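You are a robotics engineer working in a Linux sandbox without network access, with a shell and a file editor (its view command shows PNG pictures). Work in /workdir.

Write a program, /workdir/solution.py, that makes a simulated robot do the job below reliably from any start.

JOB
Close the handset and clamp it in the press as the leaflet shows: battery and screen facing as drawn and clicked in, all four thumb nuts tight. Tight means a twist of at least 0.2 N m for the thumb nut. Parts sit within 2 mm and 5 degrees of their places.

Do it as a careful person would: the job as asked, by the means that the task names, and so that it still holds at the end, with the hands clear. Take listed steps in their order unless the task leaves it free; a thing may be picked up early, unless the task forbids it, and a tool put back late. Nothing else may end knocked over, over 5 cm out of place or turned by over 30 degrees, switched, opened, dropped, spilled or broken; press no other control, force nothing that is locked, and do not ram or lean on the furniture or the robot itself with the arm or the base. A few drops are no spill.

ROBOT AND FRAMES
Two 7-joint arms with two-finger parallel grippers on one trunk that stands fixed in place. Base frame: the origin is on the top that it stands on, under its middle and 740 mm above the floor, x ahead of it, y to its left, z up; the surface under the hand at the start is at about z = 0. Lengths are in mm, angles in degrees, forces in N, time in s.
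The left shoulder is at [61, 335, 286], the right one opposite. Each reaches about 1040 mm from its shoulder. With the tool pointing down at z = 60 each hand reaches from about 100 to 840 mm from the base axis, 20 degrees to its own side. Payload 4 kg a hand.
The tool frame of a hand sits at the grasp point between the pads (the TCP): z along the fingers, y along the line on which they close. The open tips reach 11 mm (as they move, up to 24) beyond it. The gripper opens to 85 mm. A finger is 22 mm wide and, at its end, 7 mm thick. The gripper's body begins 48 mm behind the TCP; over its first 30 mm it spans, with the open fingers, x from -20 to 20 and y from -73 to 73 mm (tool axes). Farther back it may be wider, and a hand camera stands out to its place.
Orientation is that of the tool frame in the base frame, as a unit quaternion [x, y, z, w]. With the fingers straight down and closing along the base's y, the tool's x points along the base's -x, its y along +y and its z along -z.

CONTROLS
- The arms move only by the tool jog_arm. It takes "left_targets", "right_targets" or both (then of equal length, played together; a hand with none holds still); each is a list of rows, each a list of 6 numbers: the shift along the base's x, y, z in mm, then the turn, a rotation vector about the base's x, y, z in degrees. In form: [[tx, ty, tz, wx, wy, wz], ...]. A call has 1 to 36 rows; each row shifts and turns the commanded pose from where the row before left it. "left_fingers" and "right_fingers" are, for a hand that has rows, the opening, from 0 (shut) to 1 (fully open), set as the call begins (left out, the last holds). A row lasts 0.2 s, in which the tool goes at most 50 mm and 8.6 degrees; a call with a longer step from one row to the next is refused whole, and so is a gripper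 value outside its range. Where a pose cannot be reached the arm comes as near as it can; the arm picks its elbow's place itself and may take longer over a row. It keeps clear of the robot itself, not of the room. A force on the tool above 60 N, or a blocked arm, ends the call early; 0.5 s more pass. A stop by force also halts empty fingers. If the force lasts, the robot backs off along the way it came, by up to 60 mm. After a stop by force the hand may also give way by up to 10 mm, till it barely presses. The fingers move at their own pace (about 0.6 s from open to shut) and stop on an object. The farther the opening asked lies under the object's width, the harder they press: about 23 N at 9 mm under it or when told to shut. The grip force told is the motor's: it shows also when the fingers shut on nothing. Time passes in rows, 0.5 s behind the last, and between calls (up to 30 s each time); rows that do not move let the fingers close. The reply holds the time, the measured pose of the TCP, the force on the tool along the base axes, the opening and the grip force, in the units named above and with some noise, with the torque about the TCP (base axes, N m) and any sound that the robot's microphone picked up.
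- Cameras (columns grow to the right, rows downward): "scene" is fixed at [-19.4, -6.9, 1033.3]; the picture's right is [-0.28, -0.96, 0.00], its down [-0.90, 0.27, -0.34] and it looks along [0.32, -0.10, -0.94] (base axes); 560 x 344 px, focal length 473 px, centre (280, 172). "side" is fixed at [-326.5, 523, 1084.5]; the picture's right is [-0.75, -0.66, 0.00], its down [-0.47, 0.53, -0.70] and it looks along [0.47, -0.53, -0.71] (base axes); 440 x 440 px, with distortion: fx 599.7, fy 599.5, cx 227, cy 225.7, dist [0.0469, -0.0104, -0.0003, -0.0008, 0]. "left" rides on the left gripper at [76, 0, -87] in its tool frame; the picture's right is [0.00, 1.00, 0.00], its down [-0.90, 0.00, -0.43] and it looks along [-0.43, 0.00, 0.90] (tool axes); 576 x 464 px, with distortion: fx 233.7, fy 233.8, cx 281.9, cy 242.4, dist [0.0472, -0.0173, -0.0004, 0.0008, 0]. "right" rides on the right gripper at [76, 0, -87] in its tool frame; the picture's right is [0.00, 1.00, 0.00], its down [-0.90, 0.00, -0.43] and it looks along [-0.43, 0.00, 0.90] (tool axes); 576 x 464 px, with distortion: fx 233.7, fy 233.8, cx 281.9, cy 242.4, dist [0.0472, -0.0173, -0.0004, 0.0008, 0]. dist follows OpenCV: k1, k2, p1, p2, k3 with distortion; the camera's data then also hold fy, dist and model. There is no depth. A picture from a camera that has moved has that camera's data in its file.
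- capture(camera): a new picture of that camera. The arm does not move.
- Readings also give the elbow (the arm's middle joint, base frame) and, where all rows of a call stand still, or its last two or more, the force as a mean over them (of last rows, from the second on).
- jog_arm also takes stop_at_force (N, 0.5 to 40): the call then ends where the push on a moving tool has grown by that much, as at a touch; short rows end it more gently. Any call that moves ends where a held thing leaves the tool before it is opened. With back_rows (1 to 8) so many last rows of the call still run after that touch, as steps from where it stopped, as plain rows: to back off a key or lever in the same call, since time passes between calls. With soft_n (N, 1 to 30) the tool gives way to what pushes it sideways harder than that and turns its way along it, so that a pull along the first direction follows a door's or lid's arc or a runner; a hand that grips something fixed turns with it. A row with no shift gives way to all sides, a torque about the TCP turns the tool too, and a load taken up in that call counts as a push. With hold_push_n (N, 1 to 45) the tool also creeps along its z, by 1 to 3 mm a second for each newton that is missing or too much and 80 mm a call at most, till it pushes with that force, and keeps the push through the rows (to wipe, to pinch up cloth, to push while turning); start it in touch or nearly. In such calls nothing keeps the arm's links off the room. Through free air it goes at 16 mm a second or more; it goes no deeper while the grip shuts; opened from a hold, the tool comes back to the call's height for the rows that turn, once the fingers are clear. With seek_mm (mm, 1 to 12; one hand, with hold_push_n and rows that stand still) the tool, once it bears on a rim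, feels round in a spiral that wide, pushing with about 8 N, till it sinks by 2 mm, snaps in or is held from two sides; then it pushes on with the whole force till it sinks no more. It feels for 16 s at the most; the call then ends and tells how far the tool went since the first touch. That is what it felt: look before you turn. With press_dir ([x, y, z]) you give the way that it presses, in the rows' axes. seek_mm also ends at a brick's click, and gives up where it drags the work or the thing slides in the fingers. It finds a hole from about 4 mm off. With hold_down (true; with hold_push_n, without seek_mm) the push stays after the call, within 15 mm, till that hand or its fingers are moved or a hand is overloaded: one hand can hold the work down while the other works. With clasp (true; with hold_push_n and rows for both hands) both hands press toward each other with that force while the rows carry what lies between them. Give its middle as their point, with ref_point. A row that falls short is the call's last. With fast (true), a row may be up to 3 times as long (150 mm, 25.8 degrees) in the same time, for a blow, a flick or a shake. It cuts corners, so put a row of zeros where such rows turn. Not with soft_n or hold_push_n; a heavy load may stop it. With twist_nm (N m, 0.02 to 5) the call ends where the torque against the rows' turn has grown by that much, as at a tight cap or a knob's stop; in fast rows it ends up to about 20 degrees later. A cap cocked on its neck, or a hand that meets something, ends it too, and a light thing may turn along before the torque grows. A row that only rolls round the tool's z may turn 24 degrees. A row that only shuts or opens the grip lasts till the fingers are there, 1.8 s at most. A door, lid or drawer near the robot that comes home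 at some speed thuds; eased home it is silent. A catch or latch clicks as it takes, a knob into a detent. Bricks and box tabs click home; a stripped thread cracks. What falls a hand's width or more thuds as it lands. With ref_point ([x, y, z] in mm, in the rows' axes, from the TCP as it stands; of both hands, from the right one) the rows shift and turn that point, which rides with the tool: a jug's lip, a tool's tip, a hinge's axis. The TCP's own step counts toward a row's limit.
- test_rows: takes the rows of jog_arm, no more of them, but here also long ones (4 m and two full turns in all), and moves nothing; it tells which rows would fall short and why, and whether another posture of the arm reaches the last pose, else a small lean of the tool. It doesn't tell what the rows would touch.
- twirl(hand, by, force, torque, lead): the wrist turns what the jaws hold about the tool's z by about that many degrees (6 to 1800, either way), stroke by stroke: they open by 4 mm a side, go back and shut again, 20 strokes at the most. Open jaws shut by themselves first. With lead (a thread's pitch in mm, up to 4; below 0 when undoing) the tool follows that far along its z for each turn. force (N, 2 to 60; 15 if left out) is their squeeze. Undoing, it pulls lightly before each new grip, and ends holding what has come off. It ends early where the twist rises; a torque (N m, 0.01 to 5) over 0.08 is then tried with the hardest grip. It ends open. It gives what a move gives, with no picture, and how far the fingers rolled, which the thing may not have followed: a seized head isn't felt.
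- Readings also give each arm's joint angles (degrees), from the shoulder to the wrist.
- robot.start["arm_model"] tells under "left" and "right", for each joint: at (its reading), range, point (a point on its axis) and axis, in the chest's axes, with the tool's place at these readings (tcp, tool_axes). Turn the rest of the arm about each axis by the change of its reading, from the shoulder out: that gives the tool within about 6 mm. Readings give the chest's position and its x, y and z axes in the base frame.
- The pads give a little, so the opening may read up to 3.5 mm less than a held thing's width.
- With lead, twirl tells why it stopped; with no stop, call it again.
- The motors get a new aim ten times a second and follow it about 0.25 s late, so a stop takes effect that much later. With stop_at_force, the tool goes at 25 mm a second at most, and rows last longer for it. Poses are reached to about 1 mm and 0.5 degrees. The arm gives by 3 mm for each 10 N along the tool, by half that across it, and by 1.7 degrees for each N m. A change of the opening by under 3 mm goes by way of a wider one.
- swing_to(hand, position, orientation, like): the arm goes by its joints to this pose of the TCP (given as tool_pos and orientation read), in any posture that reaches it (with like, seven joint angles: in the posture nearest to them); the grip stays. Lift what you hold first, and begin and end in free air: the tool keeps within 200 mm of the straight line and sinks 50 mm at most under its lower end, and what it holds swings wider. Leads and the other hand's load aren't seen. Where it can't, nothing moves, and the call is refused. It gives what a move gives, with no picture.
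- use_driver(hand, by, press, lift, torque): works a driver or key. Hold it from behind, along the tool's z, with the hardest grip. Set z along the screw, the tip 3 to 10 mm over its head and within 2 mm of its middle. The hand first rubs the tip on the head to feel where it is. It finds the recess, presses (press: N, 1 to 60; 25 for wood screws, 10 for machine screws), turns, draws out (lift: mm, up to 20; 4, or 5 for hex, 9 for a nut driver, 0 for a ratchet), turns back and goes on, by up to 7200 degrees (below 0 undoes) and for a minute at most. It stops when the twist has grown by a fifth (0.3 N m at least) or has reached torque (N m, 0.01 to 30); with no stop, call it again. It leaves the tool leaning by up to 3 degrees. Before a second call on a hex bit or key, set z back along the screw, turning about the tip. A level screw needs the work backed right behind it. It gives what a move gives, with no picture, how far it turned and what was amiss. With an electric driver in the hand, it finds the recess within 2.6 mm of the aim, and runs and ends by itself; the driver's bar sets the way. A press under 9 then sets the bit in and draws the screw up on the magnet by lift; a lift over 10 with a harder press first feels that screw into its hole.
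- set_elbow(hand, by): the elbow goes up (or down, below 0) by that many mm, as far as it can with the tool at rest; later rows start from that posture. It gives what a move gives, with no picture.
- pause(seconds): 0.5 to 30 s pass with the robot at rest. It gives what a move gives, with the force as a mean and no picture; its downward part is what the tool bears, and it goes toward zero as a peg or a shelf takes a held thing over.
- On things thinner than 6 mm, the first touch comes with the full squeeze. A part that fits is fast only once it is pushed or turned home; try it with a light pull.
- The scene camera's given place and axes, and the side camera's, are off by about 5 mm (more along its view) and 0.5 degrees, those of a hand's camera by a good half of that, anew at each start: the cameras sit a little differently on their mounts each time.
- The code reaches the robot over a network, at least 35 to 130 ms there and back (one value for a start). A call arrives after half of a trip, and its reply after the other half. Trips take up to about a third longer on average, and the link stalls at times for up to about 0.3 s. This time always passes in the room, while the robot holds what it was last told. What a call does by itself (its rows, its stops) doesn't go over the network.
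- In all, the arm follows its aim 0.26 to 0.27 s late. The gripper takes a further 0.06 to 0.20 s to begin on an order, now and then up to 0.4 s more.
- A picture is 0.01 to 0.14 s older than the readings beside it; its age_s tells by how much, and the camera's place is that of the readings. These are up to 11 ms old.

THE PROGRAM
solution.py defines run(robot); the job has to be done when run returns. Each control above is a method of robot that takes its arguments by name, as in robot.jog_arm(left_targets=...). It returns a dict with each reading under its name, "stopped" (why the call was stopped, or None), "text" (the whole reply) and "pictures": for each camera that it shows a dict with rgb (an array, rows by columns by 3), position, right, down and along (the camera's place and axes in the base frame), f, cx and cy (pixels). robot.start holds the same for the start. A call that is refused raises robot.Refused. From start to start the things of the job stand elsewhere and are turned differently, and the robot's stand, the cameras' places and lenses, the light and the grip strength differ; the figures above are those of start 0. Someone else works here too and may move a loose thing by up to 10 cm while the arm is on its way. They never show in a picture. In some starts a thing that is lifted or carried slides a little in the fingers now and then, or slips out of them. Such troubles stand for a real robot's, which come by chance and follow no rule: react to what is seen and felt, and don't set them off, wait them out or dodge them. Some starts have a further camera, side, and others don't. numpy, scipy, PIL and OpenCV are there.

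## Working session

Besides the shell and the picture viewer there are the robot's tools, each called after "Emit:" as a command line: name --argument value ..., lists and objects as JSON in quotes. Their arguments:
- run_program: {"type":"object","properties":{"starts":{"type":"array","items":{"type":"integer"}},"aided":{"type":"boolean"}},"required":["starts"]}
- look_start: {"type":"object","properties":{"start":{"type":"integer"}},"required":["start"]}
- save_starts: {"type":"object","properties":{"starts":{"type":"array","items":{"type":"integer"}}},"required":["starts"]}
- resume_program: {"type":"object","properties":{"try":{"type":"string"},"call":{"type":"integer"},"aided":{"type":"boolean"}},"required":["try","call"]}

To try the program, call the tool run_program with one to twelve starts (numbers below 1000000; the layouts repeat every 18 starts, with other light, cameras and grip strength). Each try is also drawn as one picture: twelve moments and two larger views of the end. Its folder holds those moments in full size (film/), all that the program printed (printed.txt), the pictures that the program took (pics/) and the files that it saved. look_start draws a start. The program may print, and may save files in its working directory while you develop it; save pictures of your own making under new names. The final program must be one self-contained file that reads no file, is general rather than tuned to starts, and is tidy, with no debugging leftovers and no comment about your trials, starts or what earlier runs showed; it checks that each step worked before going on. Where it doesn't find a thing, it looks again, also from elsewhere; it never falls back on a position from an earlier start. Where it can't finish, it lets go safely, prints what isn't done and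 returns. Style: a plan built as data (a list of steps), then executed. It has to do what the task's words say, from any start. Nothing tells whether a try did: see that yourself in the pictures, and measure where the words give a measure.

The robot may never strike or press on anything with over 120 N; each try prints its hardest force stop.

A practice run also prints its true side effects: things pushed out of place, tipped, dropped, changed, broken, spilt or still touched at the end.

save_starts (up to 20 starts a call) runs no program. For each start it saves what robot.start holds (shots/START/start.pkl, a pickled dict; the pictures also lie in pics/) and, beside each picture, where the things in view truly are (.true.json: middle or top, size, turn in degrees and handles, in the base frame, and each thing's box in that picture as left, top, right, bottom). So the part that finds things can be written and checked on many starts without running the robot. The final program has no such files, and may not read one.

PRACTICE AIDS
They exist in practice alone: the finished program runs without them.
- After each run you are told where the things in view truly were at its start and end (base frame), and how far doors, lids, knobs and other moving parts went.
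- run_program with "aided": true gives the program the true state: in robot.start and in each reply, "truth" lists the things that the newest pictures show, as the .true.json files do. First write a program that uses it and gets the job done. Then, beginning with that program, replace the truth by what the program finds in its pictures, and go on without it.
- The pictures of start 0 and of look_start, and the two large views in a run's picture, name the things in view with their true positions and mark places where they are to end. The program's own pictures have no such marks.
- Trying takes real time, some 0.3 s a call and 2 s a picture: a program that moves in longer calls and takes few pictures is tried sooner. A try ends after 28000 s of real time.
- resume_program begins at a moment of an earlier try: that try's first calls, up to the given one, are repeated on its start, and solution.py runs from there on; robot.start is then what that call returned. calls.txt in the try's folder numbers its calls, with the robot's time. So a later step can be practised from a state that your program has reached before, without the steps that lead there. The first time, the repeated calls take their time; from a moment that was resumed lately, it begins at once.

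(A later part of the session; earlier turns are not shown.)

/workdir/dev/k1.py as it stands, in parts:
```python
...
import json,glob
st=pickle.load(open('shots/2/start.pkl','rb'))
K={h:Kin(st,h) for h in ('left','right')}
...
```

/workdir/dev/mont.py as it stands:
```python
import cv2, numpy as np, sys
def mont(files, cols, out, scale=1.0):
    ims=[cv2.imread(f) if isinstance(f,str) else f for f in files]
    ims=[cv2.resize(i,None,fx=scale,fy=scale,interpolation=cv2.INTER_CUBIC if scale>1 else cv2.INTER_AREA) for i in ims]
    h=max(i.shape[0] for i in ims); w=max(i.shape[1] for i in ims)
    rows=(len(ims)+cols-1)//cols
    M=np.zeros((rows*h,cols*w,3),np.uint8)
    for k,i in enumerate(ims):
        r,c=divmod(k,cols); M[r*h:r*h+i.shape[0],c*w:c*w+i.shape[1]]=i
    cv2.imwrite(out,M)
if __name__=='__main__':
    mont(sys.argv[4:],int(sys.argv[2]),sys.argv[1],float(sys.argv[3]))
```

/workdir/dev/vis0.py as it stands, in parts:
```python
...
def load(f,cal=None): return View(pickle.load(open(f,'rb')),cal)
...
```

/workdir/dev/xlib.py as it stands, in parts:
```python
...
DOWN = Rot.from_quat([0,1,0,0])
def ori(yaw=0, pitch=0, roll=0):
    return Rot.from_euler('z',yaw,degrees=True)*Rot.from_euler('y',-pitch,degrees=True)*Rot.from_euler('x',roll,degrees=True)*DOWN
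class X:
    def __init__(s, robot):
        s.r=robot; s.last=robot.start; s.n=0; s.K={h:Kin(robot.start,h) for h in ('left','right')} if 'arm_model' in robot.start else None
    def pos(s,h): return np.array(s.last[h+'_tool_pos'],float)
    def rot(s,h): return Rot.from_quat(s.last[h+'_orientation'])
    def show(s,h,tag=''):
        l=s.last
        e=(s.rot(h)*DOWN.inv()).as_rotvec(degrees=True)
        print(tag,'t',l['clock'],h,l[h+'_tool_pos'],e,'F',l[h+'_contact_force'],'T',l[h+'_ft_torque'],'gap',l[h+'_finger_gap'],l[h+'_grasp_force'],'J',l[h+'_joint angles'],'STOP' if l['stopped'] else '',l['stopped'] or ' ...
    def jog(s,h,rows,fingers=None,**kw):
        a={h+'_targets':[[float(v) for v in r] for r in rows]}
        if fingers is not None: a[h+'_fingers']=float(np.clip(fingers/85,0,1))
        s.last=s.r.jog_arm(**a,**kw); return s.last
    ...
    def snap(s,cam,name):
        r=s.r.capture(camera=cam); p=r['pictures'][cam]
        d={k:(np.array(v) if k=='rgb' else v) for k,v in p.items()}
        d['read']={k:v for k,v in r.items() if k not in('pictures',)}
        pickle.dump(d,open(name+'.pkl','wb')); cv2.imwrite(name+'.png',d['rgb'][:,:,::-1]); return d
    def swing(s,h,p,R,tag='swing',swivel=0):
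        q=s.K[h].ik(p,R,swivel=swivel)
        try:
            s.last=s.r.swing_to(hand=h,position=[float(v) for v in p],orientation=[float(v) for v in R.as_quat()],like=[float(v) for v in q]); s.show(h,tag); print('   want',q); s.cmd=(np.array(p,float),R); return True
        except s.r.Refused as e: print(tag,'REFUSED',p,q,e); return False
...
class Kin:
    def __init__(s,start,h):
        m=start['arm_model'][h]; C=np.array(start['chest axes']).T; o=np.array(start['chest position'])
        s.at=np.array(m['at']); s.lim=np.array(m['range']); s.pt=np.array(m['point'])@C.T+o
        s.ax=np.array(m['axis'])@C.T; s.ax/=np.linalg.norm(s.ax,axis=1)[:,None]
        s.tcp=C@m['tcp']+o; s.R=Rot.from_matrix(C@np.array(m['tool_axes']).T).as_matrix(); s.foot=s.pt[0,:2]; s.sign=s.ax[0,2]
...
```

```bash
cd /workdir; R=$(ls -d runs/* | tail -1); cut -c1-330 $R/printed.txt | sed 's/ F .* J / J /'; python3 dev/mont.py dev/a.png 3 1.1 $(for n in pole1 pole2 foot hand_y hand_x hand_y2 nut_b nut_side knob_side; do echo $R/$n.png; done)
```

```text
swing t 15.2 left [330.4, 400.2, 300.0] [ -0.12  -0.12 -20.04] J [-14.7, -2.7, 0.1, 110.6, -0.1, 72.1, -145.0]   []
   want [ -14.74   -2.74    0.    110.65   -0.01   72.1  -145.24]
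swing t 30.4 right [345.6, -104.8, 199.9] [-0.23  0.11  0.  ] J [37.6, 15.0, -0.6, 110.5, 0.3, 54.6, 141.6]   []
   want [ 38.03  14.79   0.   110.84   0.    54.37 141.95]
pole t 32.5 right [300.1, -99.0, 120.7] [ 0.24 49.9   0.  ] J [23.5, 50.1, -3.6, 88.7, -17.7, 87.5, 161.5]   []
swing t 35.0 right [299.8, -99.9, 199.8] [-0.11  0.    0.34] J [40.9, 11.3, -3.3, 115.8, 0.9, 53.0, 135.7]   []
   want [ 43.5   11.09   0.   115.89   0.    53.01 136.48]
p2 t 51.3 right [100.5, -109.9, 130.5] [-7.91  7.78 90.08] J [82.0, 13.6, 0.7, 132.0, 2.1, 44.3, -172.7]   []
   want [  81.4    13.64    0.    132.05    2.12   44.22 -173.07]
swing t 67.6 right [299.9, -100.0, 200.3] [ 0.    0.   -0.23] J [40.7, 11.2, -3.4, 115.7, 0.8, 53.1, 135.3]   []
   want [ 43.5   11.09   0.   115.89   0.    53.01 136.48]
b t 70.7 right [299.7, -330.1, 150.0] [  8.68  49.44 -18.66] J [-11.9, 41.8, -2.8, 101.1, -6.5, 86.5, 172.4]   []
   want [-10.16  41.76   0.   101.16  -7.55  86.69 174.06]
swing t 74.1 right [350.0, -49.5, 200.2] [0.11 0.   0.23] J [40.4, 19.7, -4.5, 103.7, 1.8, 56.6, 134.5]   []
   want [ 43.76  19.5    0.   103.88   0.    56.62 136.22]
look t 81.0 left [349.5, 149.9, 220.3] [-46.9  -46.5  -80.85] J [-18.0, 25.8, -1.3, 131.6, -62.3, 68.3, -23.9]   []
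   want [-17.04  25.69   0.   131.79 -62.76  68.63 -23.16]
turn t 84.3 right [350.5, -49.7, 199.3] [ 0.13 -0.25 89.84] J [-3.3, 50.2, -87.0, 102.4, 51.4, 79.6, 175.4]   []
turn t 85.9 right [347.7, -50.4, 199.7] [ -0.14  -0.41 112.02] J [6.7, 80.8, -121.3, 103.3, 72.5, 117.5, 175.3]   ['right hand out of reach, approached as far as the arm can: row 4 (row 4: joint 6, 7 at its end (1 is at the shoulder); short by 2.0 mm and 8.0 degrees)']
swing t 92.8 left [330.1, 400.3, 299.9] [  0.     0.12 -20.04] J [-10.1, -2.8, 4.4, 110.7, 0.3, 72.2, -145.6]   []
   want [ -14.74   -2.74    0.    110.65   -0.01   72.1  -145.24]
swing t 98.8 right [300.3, -330.2, 150.4] [  3.7   19.79 -19.79] J [-8.4, 19.5, -2.4, 120.7, -4.8, 59.3, 169.3]   []
   want [ -6.38  19.49   0.   120.76  -5.38  59.34 169.9 ]
 t 100.3 right [293.8, -307.3, 88.8] [ -0.81  -4.03 -20.16] J [3.9, 14.9, -4.7, 145.0, 11.2, 16.8, 140.8]   ['right hand out of reach, approached as far as the arm can: row 4 (row 4: joint 4 at its end (1 is at the shoulder); short by 7.0 mm and 3.0 degrees)']
 t 101.8 right [293.0, -307.5, 88.9] [ -0.69  -4.03 -20.16] J [-7.0, 15.8, -17.8, 144.8, 22.9, 17.9, 128.1]   ['right hand out of reach, approached as far as the arm can: row 1 (row 1: joint 4 at its end (1 is at the shoulder); short by 25.0 mm and 7.0 degrees)']
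 t 102.7 right [294.8, -307.6, 88.8] [ -1.15  -4.72 -20.16] J [-12.0, 16.7, -24.8, 144.8, 31.6, 18.7, 118.3]   ['right hand out of reach, approached as far as the arm can: row 1 (row 1: joint 4 at its end (1 is at the shoulder); short by 12.0 mm and 6.0 degrees)']
swing t 106.2 right [249.6, -330.3, 149.6] [  3.47  19.79 -19.79] J [-10.0, 14.5, -3.1, 129.1, -4.4, 56.0, 170.0]   []
   want [ -7.48  14.37   0.   129.12  -5.14  56.18 171.08]
81 -10 35 [153, -330, 24] every row is in reach
81 -40 35 [153, -330, 24] right hand would fall short: row 2 (row 2: the arm would meet the robot's body; short by 126.0 mm and 1.0 degrees; another posture of the arm reaches the last pose)
81 -60 45 [153, -330, 24] right hand would fall short: row 1, 2 (row 1: the arm would meet the robot's body; short by 12.0 mm and 6.0 degrees; no clear posture reaches the last pose from here; it does with the tool turned by [-11.0, 18.0, 21.0] degrees abo
81 -10 50 [153, -330, 24] every row is in reach
95 -10 35 [167, -330, 24] every row is in reach
95 -40 35 [167, -330, 24] every row is in reach
95 -60 45 [167, -330, 24] right hand would fall short: row 2 (row 2: the arm would meet the robot's body; short by 126.0 mm and 0.0 degrees; another posture of the arm reaches the last pose)
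95 -10 50 [167, -330, 24] every row is in reach
120 -10 35 [192, -330, 24] every row is in reach
120 -40 35 [192, -330, 24] every row is in reach
120 -60 45 [192, -330, 24] every row is in reach
120 -10 50 [192, -330, 24] every row is in reach
swing t 110.7 right [149.7, -99.8, 149.8] [-4.    9.53 44.72] J [60.0, 13.4, -5.0, 126.8, -3.0, 49.5, 162.1]   []
   want [ 64.18  13.04   0.   127.01  -4.3   49.49 163.87]
0 0 [50, -52, 26] right hand would fall short: row 2 (row 2: the arm would meet the robot's body; short by 76.0 mm and 0.0 degrees; no clear posture reaches the last pose from here)
0 -20 [50, -52, 26] right hand would fall short: row 2 (row 2: the arm would meet the robot's body; short by 37.0 mm and 0.0 degrees; no clear posture reaches the last pose from here)
45 0 [50, -52, 26] right hand would fall short: row 1, 2 (row 1: the arm would meet the robot's body; short by 6.0 mm and 1.0 degrees; no clear posture reaches the last pose from here)
-45 -20 [50, -52, 26] right hand would fall short: row 2 (row 2: joint 4 at its end (1 is at the shoulder); short by 72.0 mm and 0.0 degrees; no clear posture reaches the last pose from here; it does with the tool turned by [-10.0, 10.0, 5.0] degrees a
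135 0 [50, -52, 26] every row is in reach
120 15 [50, -52, 26] right hand would fall short: row 2 (row 2: joint 4 at its end (1 is at the shoulder); short by 60.0 mm and 0.0 degrees; no clear posture reaches the last pose from here; it does with the tool turned by [-4.0, -14.0, -3.0] degrees 
0 0 [88, -46, 26] every row is in reach
0 -20 [88, -46, 26] every row is in reach
45 0 [88, -46, 26] right hand would fall short: row 2 (row 2: the arm would meet the robot's body; short by 36.0 mm and 0.0 degrees; no clear posture reaches the last pose from here)
-45 -20 [88, -46, 26] every row is in reach
135 0 [88, -46, 26] every row is in reach
120 15 [88, -46, 26] right hand would fall short: row 2 (row 2: joint 4 at its end (1 is at the shoulder); short by 11.0 mm and 0.0 degrees; no clear posture reaches the last pose from here; it does with the tool turned by [-4.0, -14.0, -3.0] degrees 
0 0 [98, -16, 26] right hand would fall short: row 2 (row 2: the arm would meet the robot's body; short by 39.0 mm and 0.0 degrees; no clear posture reaches the last pose from here; it does with the tool turned by [-11.0, 11.0, 0.0] degrees about t
0 -20 [98, -16, 26] every row is in reach
45 0 [98, -16, 26] every row is in reach
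-45 -20 [98, -16, 26] every row is in reach
135 0 [98, -16, 26] every row is in reach
120 15 [98, -16, 26] every row is in reach
```

View /workdir/dev/a.png

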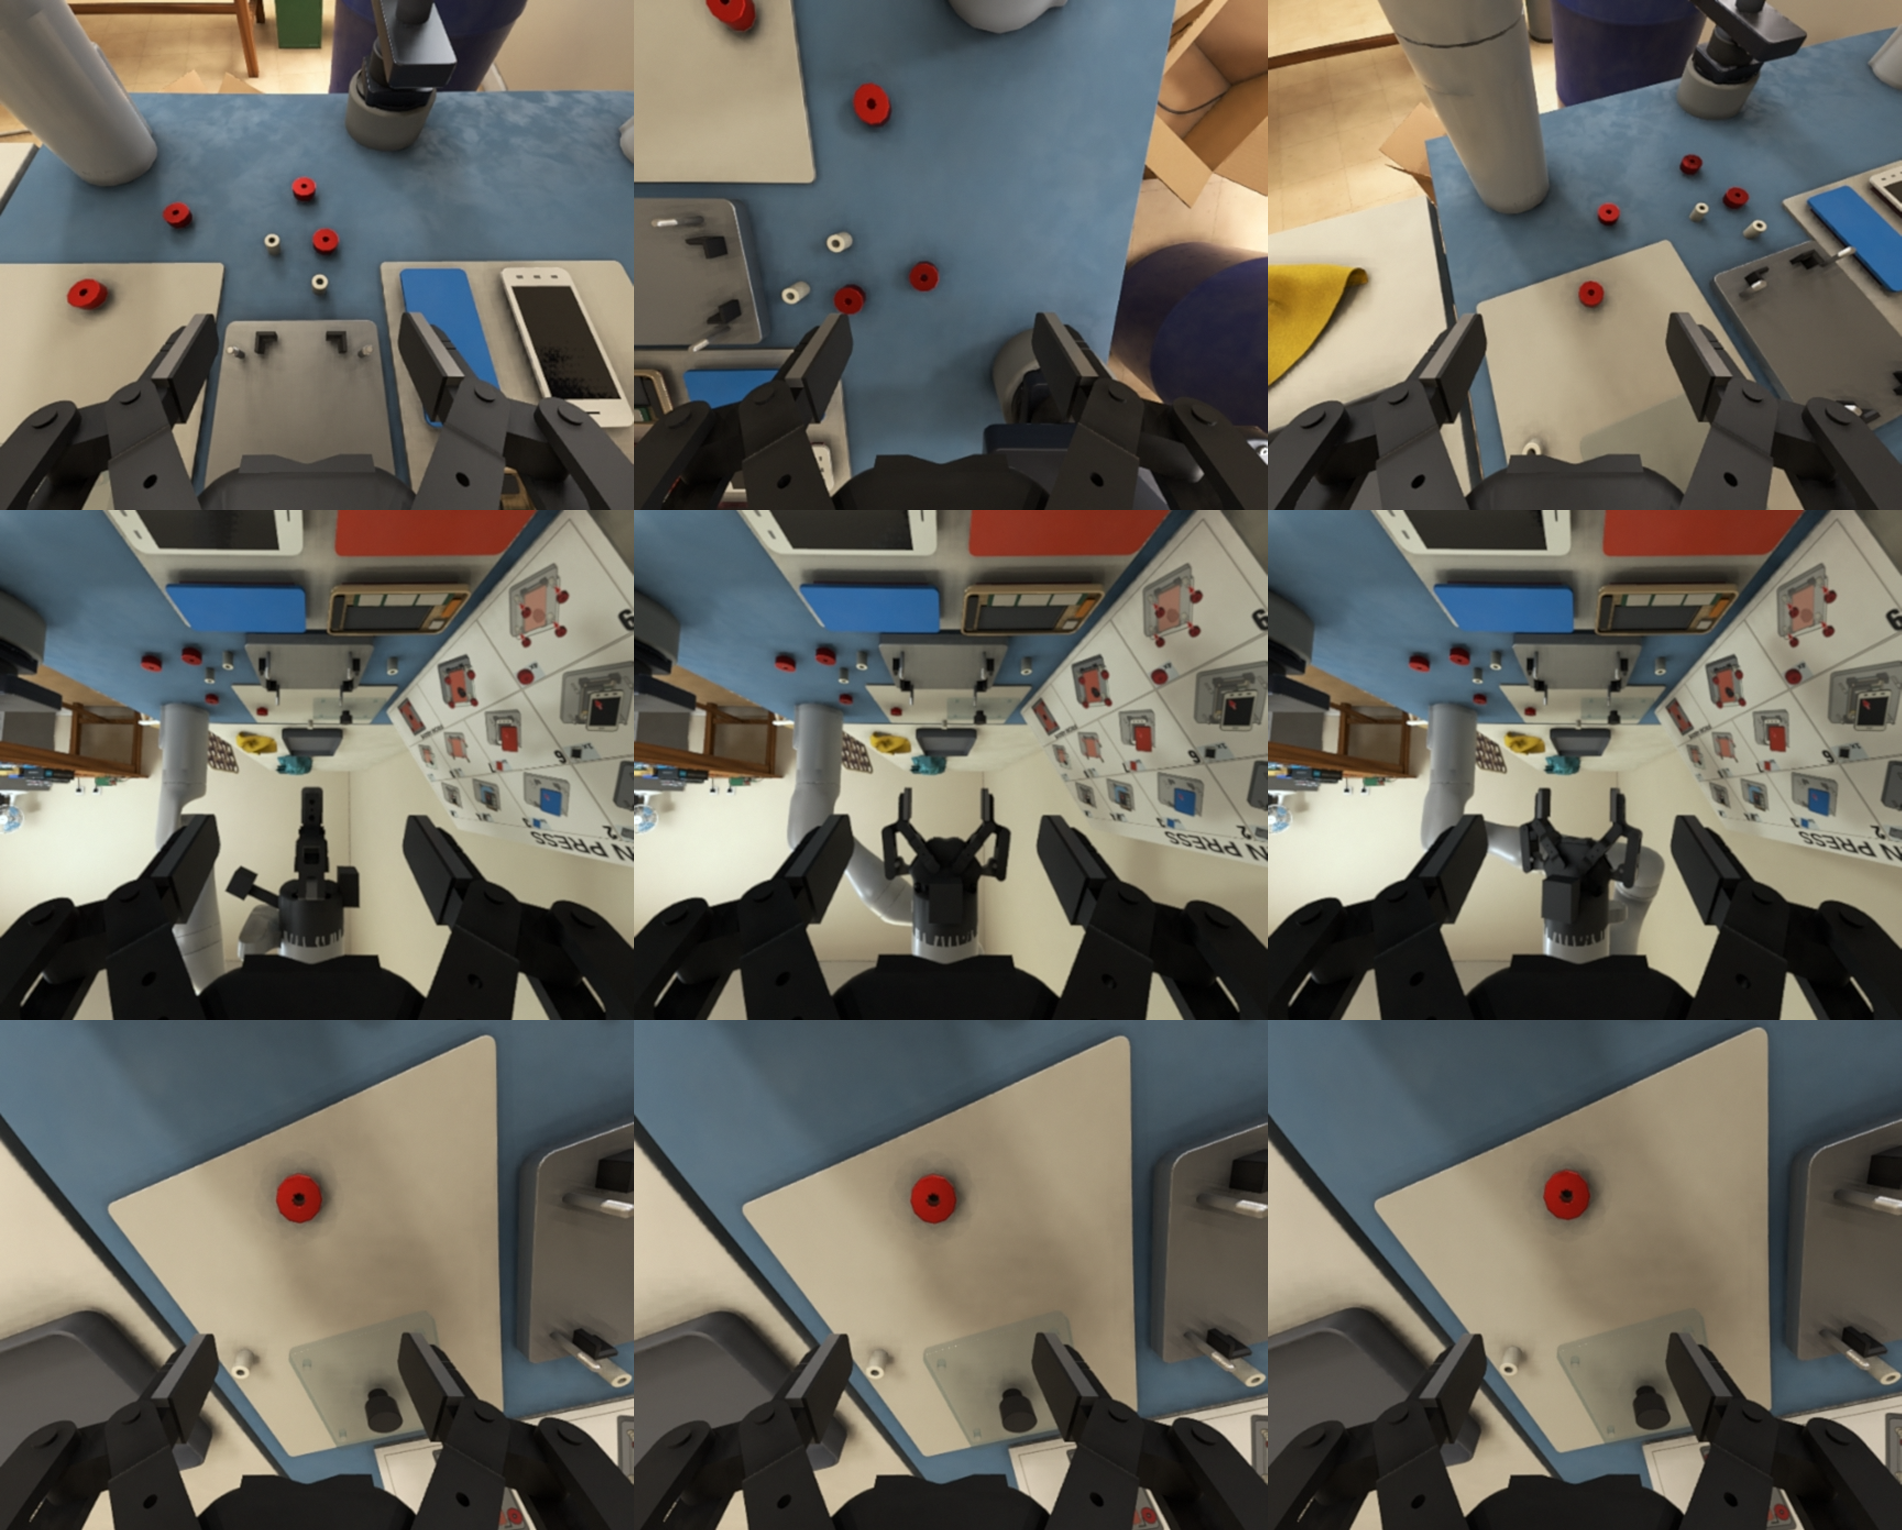

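```bash
cd /workdir; cat >> dev/xlib.py <<'E'
Z=[0]*6
def D(g): return float(np.interp(g,[0,14,20,33,45,59,70,85],[24,24.1,24.2,23.3,21.7,19.2,16.4,11.1]))
class Y(X):
    h='right'
    def sync(s): s.cmd=(s.pos(s.h),s.rot(s.h))
    def to(s,p=None,R=None,fingers=None,step=35,tail=0,**kw):
        if not hasattr(s,'cmd'): s.sync()
        p=s.cmd[0].copy() if p is None else np.array([s.cmd[0][i] if v is None else v for i,v in enumerate(p)],float); R=s.cmd[1] if R is None else R
        d=p-s.cmd[0]; w=(R*s.cmd[1].inv()).as_rotvec(degrees=True)
        n=int(max(1,np.ceil(np.linalg.norm(d)/step),np.ceil(np.linalg.norm(w)/8)))
        rows=[list(d/n)+list(w/n)]*n+[Z]*tail
        while rows:
            s.jog(s.h,rows[:36],fingers,**kw); rows=rows[36:]
            if s.last['stopped']: break
        s.cmd=(p,R)
        if s.last['stopped']: s.cmd[0][2]=s.pos(s.h)[2]
    def z(s,z,**kw): s.to([None,None,z],**kw)
    def fine(s,p):
        for i in range(4):
            e=np.array(p)-s.pos(s.h)[:2]
            if np.abs(e).max()<0.25: break
            c=s.cmd; s.jog(s.h,[[*e,0,0,0,0]]); s.cmd=(c[0]+[*e,0],c[1])
    def grip(s,g): s.jog(s.h,[Z],g)
    def p(s,tag): 
        l=s.last; h=s.h; e=(s.rot(h)*DOWN.inv()).as_rotvec(degrees=True)
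        print(tag,l['clock'],l[h+'_tool_pos'],e.round(1),'F',l[h+'_contact_force'],'T',l[h+'_ft_torque'],'gap',l[h+'_finger_gap'],l[h+'_grasp_force'],[x[:150].replace("(right hand): the force on the tool changed by as much as was asked; the commanded pose now lies on the row's line, as far along as the tool got",'') for x in l['text'].split('\n') if not x.startswith(('left_','right_','clock','chest','left joints','right joints'))])
E
cat dev/xlib.py > solution.py; cat >> solution.py <<'E'
def run(robot):
    x=Y(robot); h='right'
    x.swing('left',[300,480,300],ori(20))
    x.swing(h,[345,-105,150],ori())
    for nm,src,w,clr,dst,zb in [('blue',(280,15),59,0.7,(345,-105),16),('hand',(427,15),59,1.5,(345,-105),20),('bat',(353,180),33,1.5,(345-5.8,-113),22),('scr',(280,105),59,1.0,(345,-105),25)]:
        zp=14+D(w)+clr
        x.to([*src,80],ori(),fingers=w+12); x.z(zp+8); x.fine(src); x.z(zp,step=5); x.p(nm+' at')
        x.grip(w-9); x.p('grip'); x.z(zp+45); x.p('lift'); x.snap(h,nm+'_held')
        x.to([*dst,None]); x.snap(h,nm+'_over'); x.z(zp-14+34); x.fine(dst); x.p('over')
        x.z(zp-14+zb-3,step=2,stop_at_force=4); x.p('down'); print('  bottom z',x.pos(h)[2]-zp+14)
        x.grip(w+7); x.p('open'); x.z(75); x.to([385,-105,None]); x.snap(h,nm+'_placed')
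        if nm in('bat','scr'):
            x.to([*dst,60],fingers=0); 
            for f in (3,8,15,25):
                x.z(x.pos(h)[2]-20,step=1.5,stop_at_force=f); x.p(f'push{f}'); print('  tip z',x.pos(h)[2]-24)
                x.z(x.pos(h)[2]+2)
            x.z(75); x.to([385,-105,None],fingers=85); x.snap(h,nm+'_pushed')
E
```

```text
(no output)
```

Emit:
run_program --starts '[2]'

```text
start 2: the program ran to its end; ended at 136 s after 107 calls; force stops 0; side effects: none; picture: runs/007_start2/film.png
truly, at the start (base frame, mm): press base middle [345.0, -105.0, 25.0], turned -90.0 degrees; blue silicone pad middle [280.0, 15.0, 16.0], turned -90.0 degrees; red silicone pad middle [427.0, 105.0, 17.0], turned -90.0 degrees; open handset middle [427.0, 15.0, 17.0], turned -90.0 degrees; press plate middle [423.0, -290.0, 22.0], turned -90.0 degrees; stop sleeve middle [465.0, -101.0, 10.0], turned -85.0 degrees; stop sleeve middle [345.0, -384.0, 15.0], turned -23.0 degrees; stop sleeve middle [188.0, -134.0, 10.0], turned 162.0 degrees; stop sleeve middle [231.0, -89.0, 10.0], turned 86.0 degrees; long battery middle [353.0, 180.0, 16.0], turned -90.0 degrees; new screen middle [280.0, 105.0, 16.0], turned -90.0 degrees; thumb nut middle [152.0, -236.0, 8.0], turned 83.0 degrees; thumb nut middle [117.0, -103.0, 8.0], turned -161.0 degrees; thumb nut middle [185.0, -82.0, 8.0], turned 17.0 degrees; thumb nut middle [240.0, -293.0, 13.0], turned -108.0 degrees; leaflet middle [614.0, -105.0, 133.0], turned -90.0 degrees
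truly, at the end (base frame, mm): press base middle [345.0, -105.0, 25.0], turned -90.0 degrees; blue silicone pad middle [345.0, -104.0, 18.0], turned -90.0 degrees; red silicone pad middle [427.0, 105.0, 17.0], turned -90.0 degrees; open handset middle [345.0, -104.0, 23.0], turned -90.0 degrees; press plate middle [423.0, -290.0, 22.0], turned -90.0 degrees; stop sleeve middle [465.0, -101.0, 10.0], turned -85.0 degrees; stop sleeve middle [345.0, -384.0, 15.0], turned -23.0 degrees; stop sleeve middle [188.0, -134.0, 10.0], turned 162.0 degrees; stop sleeve middle [231.0, -89.0, 10.0], turned 86.0 degrees; long battery middle [341.0, -113.0, 24.0], turned -90.0 degrees; new screen middle [345.0, -104.0, 28.0], turned -90.0 degrees; thumb nut middle [152.0, -236.0, 8.0], turned 83.0 degrees; thumb nut middle [117.0, -103.0, 8.0], turned -161.0 degrees; thumb nut middle [185.0, -82.0, 8.0], turned 17.0 degrees; thumb nut middle [240.0, -293.0, 13.0], turned -108.0 degrees; parts board middle [353.0, 87.0, 7.0], turned -90.0 degrees
s t"]
  tip z 25.5
push15 95.6 [338.5, -113.3, 49.4] [-0.1  0.1  0. ] F [-0.9, 0.1, 1.6] T [0.0, -0.03, -0.02] gap 0.0 27.8 ["stopped in row 7 (right hand): the force on the tool changed by as much as was asked; the commanded pose now lies on the row's line, as far along as t"]
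  tip z 25.4
push25 98.9 [338.7, -112.8, 49.4] [0. 0. 0.] F [-1.3, -0.8, 3.0] T [0.0, 0.01, -0.01] gap 0.0 28.2 ["stopped in row 10 (right hand): the force on the tool changed by as much as was asked; the commanded pose now lies on the row's line, as far along as "]
  tip z 25.4
scr at 108.5 [278.9, 104.3, 33.1] [0.  0.1 0.1] F [0.5, 1.1, -0.4] T [0.01, 0.0, 0.01] gap 71.1 0.0 []
grip 110.2 [278.8, 104.3, 33.3] [0.1 0.1 0.1] F [0.0, 0.2, -1.0] T [0.0, 0.0, -0.04] gap 59.0 37.1 []
lift 111.2 [278.3, 103.1, 79.3] [0.1 0.1 0. ] F [0.8, 0.3, -1.4] T [0.01, 0.01, -0.01] gap 59.0 37.5 []
over 117.2 [345.8, -104.8, 52.9] [0.  0.1 0.1] F [0.4, 0.7, -0.8] T [0.01, 0.01, 0.0] gap 59.0 37.4 []
down 118.3 [345.5, -105.9, 50.5] [0.1 0.  0.1] F [-0.9, 0.5, -0.8] T [0.03, 0.0, -0.01] gap 59.0 37.7 ["stopped in row 3 (right hand): the force on the tool changed by as much as was asked; the commanded pose now lies on the row's line, as far along as t"]
  bottom z 30.299999999999997
open 119.5 [345.6, -105.8, 50.5] [0.1 0.  0. ] F [-0.4, -0.5, 0.0] T [0.02, -0.02, 0.01] gap 66.1 0.1 []
push3 124.8 [344.8, -105.4, 53.8] [-0.1  0.1  0. ] F [0.0, -0.1, -0.4] T [0.02, 0.04, 0.0] gap 0.1 29.9 ['heard: snap', "stopped in row 7 (right hand): the force on the tool changed by as much as was asked; the commanded pose now lies on the row's line, as far along as t"]
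  tip z 29.799999999999997
push8 127.2 [344.5, -105.0, 53.6] [-0.1  0.1  0.1] F [-0.1, -0.6, 2.3] T [-0.01, 0.03, 0.0] gap 0.1 28.1 ["stopped in row 6 (right hand): the force on the tool changed by as much as was asked; the commanded pose now lies on the row's line, as far along as t"]
  tip z 29.6
push15 130.1 [344.4, -104.8, 53.7] [-0.1  0.1  0. ] F [-0.6, 0.2, 1.7] T [-0.02, 0.01, 0.01] gap 0.1 28.0 ["stopped in row 8 (right hand): the force on the tool changed by as much as was asked; the commanded pose now lies on the row's line, as far along as t"]
  tip z 29.700000000000003
push25 133.4 [343.5, -105.8, 53.4] [-0.1  0.1  0. ] F [-0.8, -1.3, 2.9] T [0.02, -0.02, 0.05] gap 0.1 28.4 ["stopped in row 10 (right hand): the force on the tool changed by as much as was asked; the commanded pose now lies on the row's line, as far along as "]
  tip z 29.4
```

```bash
cd /workdir; R=$(ls -d runs/* | tail -1); cut -c1-250 $R/printed.txt | head -32; python3 dev/mont.py dev/a.png 4 0.85 $(for n in blue_held blue_over blue_placed hand_over hand_placed bat_held bat_over bat_placed bat_pushed scr_over scr_placed scr_pushed; do echo $R/$n.png; done)
```

```text
swing t 16.3 left [300.3, 480.4, 299.9] [-0.12 -0.12 20.17] F [-0.8, -0.5, 0.7] T [0.01, -0.01, 0.05] gap 85.1 0.1 J [-30.1, -2.3, 2.2, 110.2, -0.1, 72.0, -167.8]   []
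   want [ -32.2    -2.19    0.    110.12   -0.01   72.07 -167.77]
swing t 31.4 right [345.0, -104.9, 150.2] [-0.11  0.23 -0.11] F [0.0, -0.3, 0.3] T [-0.01, 0.01, -0.02] gap 85.1 0.1 J [35.8, 19.8, -2.8, 115.2, 1.3, 45.3, 140.5]   []
   want [ 38.03  19.6    0.   115.51   0.    44.89 141.95]
blue at 38.2 [280.0, 15.7, 33.9] [-0.1  0.2 -0.2] F [0.1, 0.3, -0.9] T [-0.03, 0.0, 0.01] gap 71.3 0.0 []
grip 39.7 [279.9, 15.7, 34.4] [-0.2 -0.1 -0.2] F [-0.5, -0.2, 1.0] T [-0.02, 0.04, -0.02] gap 59.3 37.2 []
lift 40.7 [281.8, 14.5, 80.0] [ 0.   0.1 -0.1] F [0.0, 0.3, 0.6] T [0.0, 0.04, -0.01] gap 59.3 36.9 []
over 46.0 [345.3, -104.9, 53.5] [ 0.   0.1 -0.1] F [-0.4, 0.0, -0.1] T [-0.01, 0.0, 0.03] gap 59.3 37.4 []
down 47.5 [344.8, -104.5, 49.5] [0.  0.2 0. ] F [0.2, -1.1, 1.1] T [0.02, 0.06, 0.06] gap 59.3 37.2 ["stopped in row 5 (right hand): the force on the tool changed by as much as was asked; the commanded pose now lies on the row's line, as far along as
  bottom z 29.599999999999994
open 48.5 [344.9, -104.4, 49.4] [0.  0.2 0. ] F [-0.4, 0.6, 0.0] T [-0.02, 0.01, 0.01] gap 66.1 0.1 []
hand at 57.0 [425.7, 14.4, 34.8] [0.1 0.1 0. ] F [-0.8, -0.7, -0.1] T [0.0, -0.03, -0.02] gap 70.9 0.1 []
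grip 58.2 [425.8, 14.4, 34.8] [0.  0.1 0. ] F [-0.1, 0.0, 0.1] T [-0.02, -0.01, 0.02] gap 58.9 31.2 []
lift 59.1 [426.4, 14.4, 80.8] [0.1 0.1 0. ] F [0.1, -0.4, -0.2] T [0.04, 0.01, 0.02] gap 58.9 30.5 []
over 62.5 [345.0, -105.2, 54.4] [0.1 0.1 0. ] F [0.8, -0.4, -0.4] T [0.02, 0.02, 0.01] gap 58.9 30.3 []
down 65.1 [344.2, -105.3, 40.7] [0.  0.1 0. ] F [0.9, 0.4, 0.2] T [0.0, 0.04, 0.12] gap 58.9 30.6 ["stopped in row 9 (right hand): the force on the tool changed by as much as was asked; the commanded pose now lies on the row's line, as far along as t
  bottom z 20.0
open 66.6 [344.2, -106.0, 40.7] [0.  0.1 0. ] F [-0.5, 0.3, 0.1] T [-0.03, 0.01, -0.04] gap 65.8 0.1 []
bat at 75.8 [353.1, 180.2, 39.1] [0.  0.2 0. ] F [-0.3, 0.6, -0.1] T [0.06, 0.03, -0.03] gap 45.2 0.0 []
grip 77.5 [353.1, 180.3, 39.3] [0.  0.2 0. ] F [0.2, -0.6, -0.2] T [0.01, -0.02, 0.01] gap 32.3 36.8 []
lift 78.4 [353.0, 179.2, 83.3] [0.  0.2 0. ] F [-0.7, 0.3, -0.4] T [0.01, -0.01, 0.0] gap 32.3 36.7 []
over 81.7 [339.1, -113.2, 58.7] [0.  0.2 0. ] F [0.4, -0.1, -0.5] T [0.0, -0.01, 0.01] gap 32.3 36.7 []
down 83.8 [339.2, -113.1, 49.6] [0.  0.1 0. ] F [-1.0, -0.3, 1.7] T [-0.02, -0.01, 0.02] gap 32.3 36.6 ["stopped in row 8 (right hand): the force on the tool changed by as much as was asked; the commanded pose now lies on the row's line, as far along
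  bottom z 24.800000000000004
open 85.2 [339.1, -113.1, 49.5] [-0.1  0.2  0. ] F [0.1, 0.3, 0.0] T [0.0, -0.02, -0.02] gap 40.1 0.1 []
push3 90.4 [338.7, -112.9, 50.9] [-0.1  0.1  0. ] F [0.4, 0.6, 1.3] T [-0.03, 0.0, 0.01] gap 0.0 27.7 ["stopped in row 9 (right hand): the force on the tool changed by as much as was asked; the commanded pose now lies on the row's line, as far along 
  tip z 26.9
push8 92.9 [339.6, -112.9, 49.5] [-0.1  0.1  0. ] F [-0.3, 0.3, 0.5] T [0.04, -0.01, 0.03] gap 0.0 27.9 ['heard: snap', "stopped in row 6 (right hand): the force on the tool changed by as much as was asked; the commanded pose now lies on the row's li
  tip z 25.5
push15 95.6 [338.5, -113.3, 49.4] [-0.1  0.1  0. ] F [-0.9, 0.1, 1.6] T [0.0, -0.03, -0.02] gap 0.0 27.8 ["stopped in row 7 (right hand): the force on the tool changed by as much as was asked; the commanded pose now lies on the row's line, as far alo
  tip z 25.4
push25 98.9 [338.7, -112.8, 49.4] [0. 0. 0.] F [-1.3, -0.8, 3.0] T [0.0, 0.01, -0.01] gap 0.0 28.2 ["stopped in row 10 (right hand): the force on the tool changed by as much as was asked; the commanded pose now lies on the row's line, as far along as
```

View /workdir/dev/a.png

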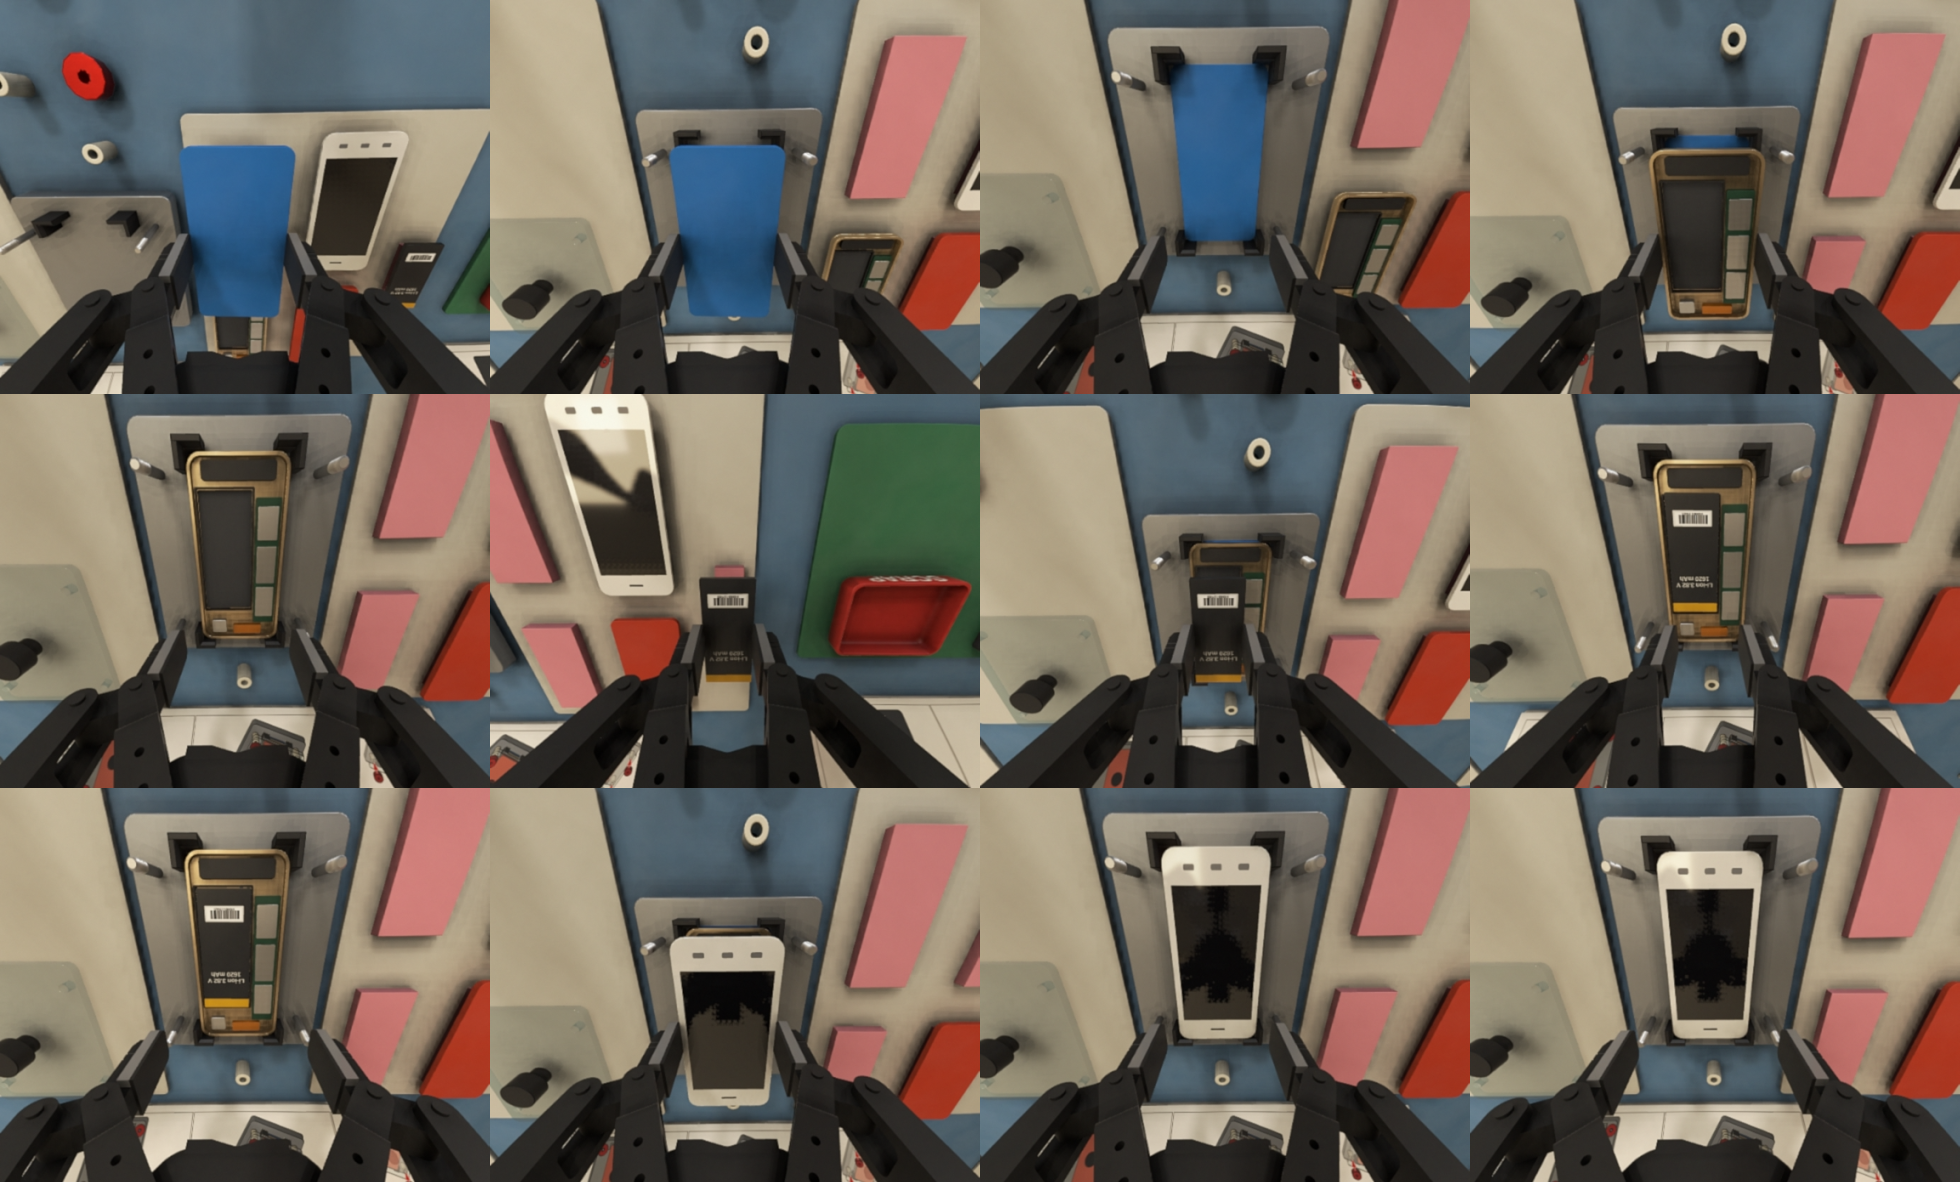

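```bash
cd /workdir; python3 - <<'E'
import pickle
st=pickle.load(open('shots/2/start.pkl','rb'))
s=open('dev/xlib.py').read()
s=s.replace("if 'arm_model' in robot.start else None","if 'arm_model' in robot.start else {h:Kin(ST,h) for h in ('left','right')}")
s+="\nST="+repr({k:st[k] for k in ('arm_model','chest axes','chest position')})+"\n"
open('dev/xlib.py','w').write(s)
E
cat dev/xlib.py > solution.py; cat >> solution.py <<'E'
def run(robot):
    x=Y(robot); h='right'; x.sync(); print('arm_model' in robot.start)
    for nm,src,w,clr,dst,zb in [('red',(427,105),59,1.0,(345,-105),29.5)]:
        zp=14+D(w)+clr
        x.to([*src,80],ori(),fingers=w+12); x.z(zp+8); x.fine(src); x.z(zp,step=5); x.p(nm+' at')
        x.grip(w-9); x.p('grip'); x.z(zp+45); x.p('lift')
        x.to([*dst,None]); x.z(zp-14+35); x.fine(dst); x.p('over')
        x.z(zp-14+zb-3,step=1,soft_n=2,stop_at_force=6); x.p('down'); print('  bottom z',x.pos(h)[2]-zp+14); x.sync()
        x.grip(w+7); x.p('open'); x.z(75); x.to([385,-105,None]); x.snap(h,nm+'_placed')
    x.z(100)
    for i,(src,z0,dst,yaw,t) in enumerate([((345,-384),5,(397,-153),-90,0),((465,-101),0,(397,-57),0,0),((231,-89),0,(293,-57),-90,0),((188,-134),0,(293,-153),0,15)]):
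        nm=f's{i}'
        R=ori(yaw,-t); off=-R.apply([0,0,24.1]); 
        p=np.array([*src,z0+6])+off
        x.to([p[0],p[1],100],R,fingers=32); x.z(p[2]+22); x.snap(h,nm+'_before'); x.fine(p[:2]); x.z(p[2],step=8); x.p(nm+' at')
        x.grip(4); x.p('grip'); x.z(100); x.snap(h,nm+'_held')
        R=Rot.from_euler('z',-90-yaw,degrees=True)*R; q=np.array([*dst,6])-R.apply([0,0,24.1])
        x.to([q[0],q[1],None],R); x.z(q[2]+53); e=[(0,0),(0.8,0),(0,1.5),(0,0)][i]; x.fine(q[:2]+e); x.p('over'); x.show(h); x.snap(h,nm+'_over')
        x.z(q[2]+40,step=1.5,stop_at_force=3); x.p('enter'); print('  bottom z',x.pos(h)[2]-q[2])
        if x.last['stopped']:
            x.jog(h,[Z]*3,hold_push_n=5,seek_mm=4,press_dir=[0,0,-1]); x.p('seek'); print(x.last['text'][-400:]); x.sync(); print('  bottom z',x.pos(h)[2]-q[2])
        x.z(q[2]+13,step=4,stop_at_force=5); x.p('down'); print('  bottom z',x.pos(h)[2]-q[2])
        x.grip(21); x.z(100); x.p('up')
    x.to([385,-105,None],ori(),fingers=85); x.snap(h,'sleeves')
    src=(423,-290); zp=39-13+D(26)
    x.to([*src,100],ori(-20),fingers=50); x.z(zp+20); x.fine(src); x.z(zp,step=8); x.grip(0); x.p('knob'); x.z(zp+55); x.snap(h,'plate_held')
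    x.to([345,-105,None]); x.z(zp-5+53); x.fine((345,-105)); x.p('over'); x.snap(h,'plate_over')
    x.z(zp-5+32,step=1.5,stop_at_force=4); x.p('down'); print('  bottom z',x.pos(h)[2]-zp+5)
    if x.pos(h)[2]-zp+5>40:
        x.jog(h,[Z]*3,hold_push_n=5,seek_mm=4,press_dir=[0,0,-1]); x.p('seek'); x.sync(); print('  bottom z',x.pos(h)[2]-zp+5)
    x.grip(45); x.z(120); x.to([385,-105,None],ori(),fingers=85); x.snap(h,'plate_placed')
    src=(185,-82); zp=4+D(26)
    x.to([*src,None],ori(0),fingers=44); x.z(zp+20); x.snap(h,'nut_before'); x.fine(src); x.z(zp,step=8); x.grip(16); x.p('nut'); x.z(zp+75); x.snap(h,'nut_held')
    x.to([293,-57,None],ori(-90)); x.z(zp+53); x.fine((293,-57)); x.snap(h,'nut_over')
    x.z(zp+40,step=1,stop_at_force=3); x.p('enter'); print('  bottom z',x.pos(h)[2]-zp); x.show(h)
E
```

```text
(no output)
```

Emit:
resume_program --try "007_start2" --call 107

```text
start 2: the program ran to its end; ended at 318 s after 145 calls; force stops 0; side effects: sp nut2 is still touched; picture: runs/008_start2/film.png
truly, at the start (base frame, mm): press base middle [345.0, -105.0, 25.0], turned -90.0 degrees; blue silicone pad middle [280.0, 15.0, 16.0], turned -90.0 degrees; red silicone pad middle [427.0, 105.0, 17.0], turned -90.0 degrees; open handset middle [427.0, 15.0, 17.0], turned -90.0 degrees; press plate middle [423.0, -290.0, 22.0], turned -90.0 degrees; stop sleeve middle [465.0, -101.0, 10.0], turned -85.0 degrees; stop sleeve middle [345.0, -384.0, 15.0], turned -23.0 degrees; stop sleeve middle [188.0, -134.0, 10.0], turned 162.0 degrees; stop sleeve middle [231.0, -89.0, 10.0], turned 86.0 degrees; long battery middle [353.0, 180.0, 16.0], turned -90.0 degrees; new screen middle [280.0, 105.0, 16.0], turned -90.0 degrees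; thumb nut middle [152.0, -236.0, 8.0], turned 83.0 degrees; thumb nut middle [117.0, -103.0, 8.0], turned -161.0 degrees; thumb nut middle [185.0, -82.0, 8.0], turned 17.0 degrees; thumb nut middle [240.0, -293.0, 13.0], turned -108.0 degrees; leaflet middle [614.0, -105.0, 133.0], turned -90.0 degrees
truly, at the end (base frame, mm): press base middle [345.0, -105.0, 25.0], turned -90.0 degrees; blue silicone pad middle [345.0, -104.0, 18.0], turned -90.0 degrees; red silicone pad middle [345.0, -105.0, 32.0], turned -90.0 degrees; open handset middle [345.0, -104.0, 23.0], turned -90.0 degrees; press plate middle [345.0, -105.0, 52.0], turned -90.0 degrees; stop sleeve middle [466.0, -132.0, 7.0], turned 3.0 degrees; stop sleeve middle [397.0, -153.0, 26.0], turned -23.0 degrees; stop sleeve middle [292.0, -152.0, 26.0], turned 71.0 degrees; stop sleeve middle [293.0, -56.0, 26.0], turned 85.0 degrees; long battery middle [341.0, -113.0, 24.0], turned -91.0 degrees; new screen middle [345.0, -104.0, 28.0], turned -90.0 degrees; thumb nut middle [152.0, -236.0, 8.0], turned 83.0 degrees; thumb nut middle [117.0, -103.0, 8.0], turned -161.0 degrees; thumb nut middle [293.0, -56.0, 57.0], turned -68.0 degrees; thumb nut middle [240.0, -293.0, 13.0], turned -108.0 degrees; parts board middle [353.0, 87.0, 7.0], turned -90.0 degrees
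5, 0.5] T [-0.01, -0.02, 0.03] gap 21.0 0.0 []
s3 at 262.1 [194.5, -133.6, 28.8] [ 0.1 15.2 -0.2] F [-0.5, 0.7, -0.2] T [0.02, -0.01, 0.02] gap 31.5 0.2 []
grip 263.3 [194.5, -133.6, 28.8] [ 0.1 15.2 -0.2] F [-0.1, 0.4, 0.5] T [-0.02, 0.01, 0.04] gap 13.4 32.4 []
over 269.8 [292.9, -159.0, 81.6] [ 11.9  11.9 -89.4] F [-0.8, -0.1, -0.6] T [0.01, -0.01, 0.02] gap 13.4 32.0 []
 t 269.8 right [292.9, -159.0, 81.6] [ 11.86  11.86 -89.43] F [-0.8, -0.1, -0.6] T [0.01, -0.01, 0.02] gap 13.4 32.0 J [8.0, 22.1, -16.1, 140.3, -33.1, 14.7, 99.0]   []
enter 272.2 [292.3, -158.9, 69.5] [ 12.   11.9 -89.6] F [-0.4, 0.0, -0.5] T [0.02, -0.05, -0.02] gap 13.4 31.9 []
  bottom z 40.22118758643346
down 274.6 [293.5, -159.1, 44.6] [ 12.   11.9 -89.4] F [-0.2, 0.2, 0.2] T [0.01, -0.01, 0.01] gap 13.4 31.7 ["stopped in row 7 (right hand): the force on the tool changed by as much as was asked; the commanded pose now lies on the row's line, as far along as t"]
  bottom z 15.321187586433457
up 276.7 [293.2, -160.3, 100.5] [ 12.   11.9 -89.4] F [0.5, -1.2, -0.4] T [0.01, 0.0, -0.01] gap 21.5 0.0 []
knob 285.8 [423.3, -291.2, 50.3] [  0.1  -0.1 -20.3] F [1.3, 0.0, 0.6] T [0.01, 0.06, -0.04] gap 28.0 37.4 []
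over 292.6 [345.8, -105.1, 98.3] [  0.3   0.  -19.9] F [-0.5, -0.4, -2.0] T [0.03, -0.01, 0.02] gap 28.0 38.0 []
down 296.1 [345.3, -104.9, 80.6] [  0.3   0.  -19.9] F [-0.4, -0.5, -1.0] T [0.01, -0.01, 0.01] gap 28.0 37.8 ["stopped in row 14 (right hand): the force on the tool changed by as much as was asked; the commanded pose now lies on the row's line, as far along as "]
  bottom z 35.81538461538461
nut 308.5 [185.8, -81.7, 27.8] [ 0.   0.2 -0.1] F [-0.3, 0.4, -0.4] T [0.0, 0.0, 0.01] gap 24.6 37.5 []
enter 318.2 [293.0, -56.6, 76.8] [  0.1   0.1 -90.2] F [-0.8, 0.5, -1.3] T [0.01, -0.02, -0.01] gap 24.1 37.2 ["stopped in row 4 (right hand): the force on the tool changed by as much as was asked; the commanded pose now lies on the row's line, as far along as t"]
  bottom z 49.01538461538461
 t 318.2 right [293.0, -56.6, 76.8] [  0.13   0.13 -90.16] F [-0.8, 0.5, -1.3] T [0.01, -0.02, -0.01] gap 24.1 37.2 J [51.8, 28.1, 3.5, 121.4, -3.4, 30.5, 44.0] STOP stopped in row 4 (right hand): the force on the tool changed by as much as was asked; the commanded pose now lies on the row's line, as far along as the tool got ["stopped in row 4 (right hand): the force on the tool changed by as much as was asked; the commanded pose now lies on the row's line, as far along as the tool got"]
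```

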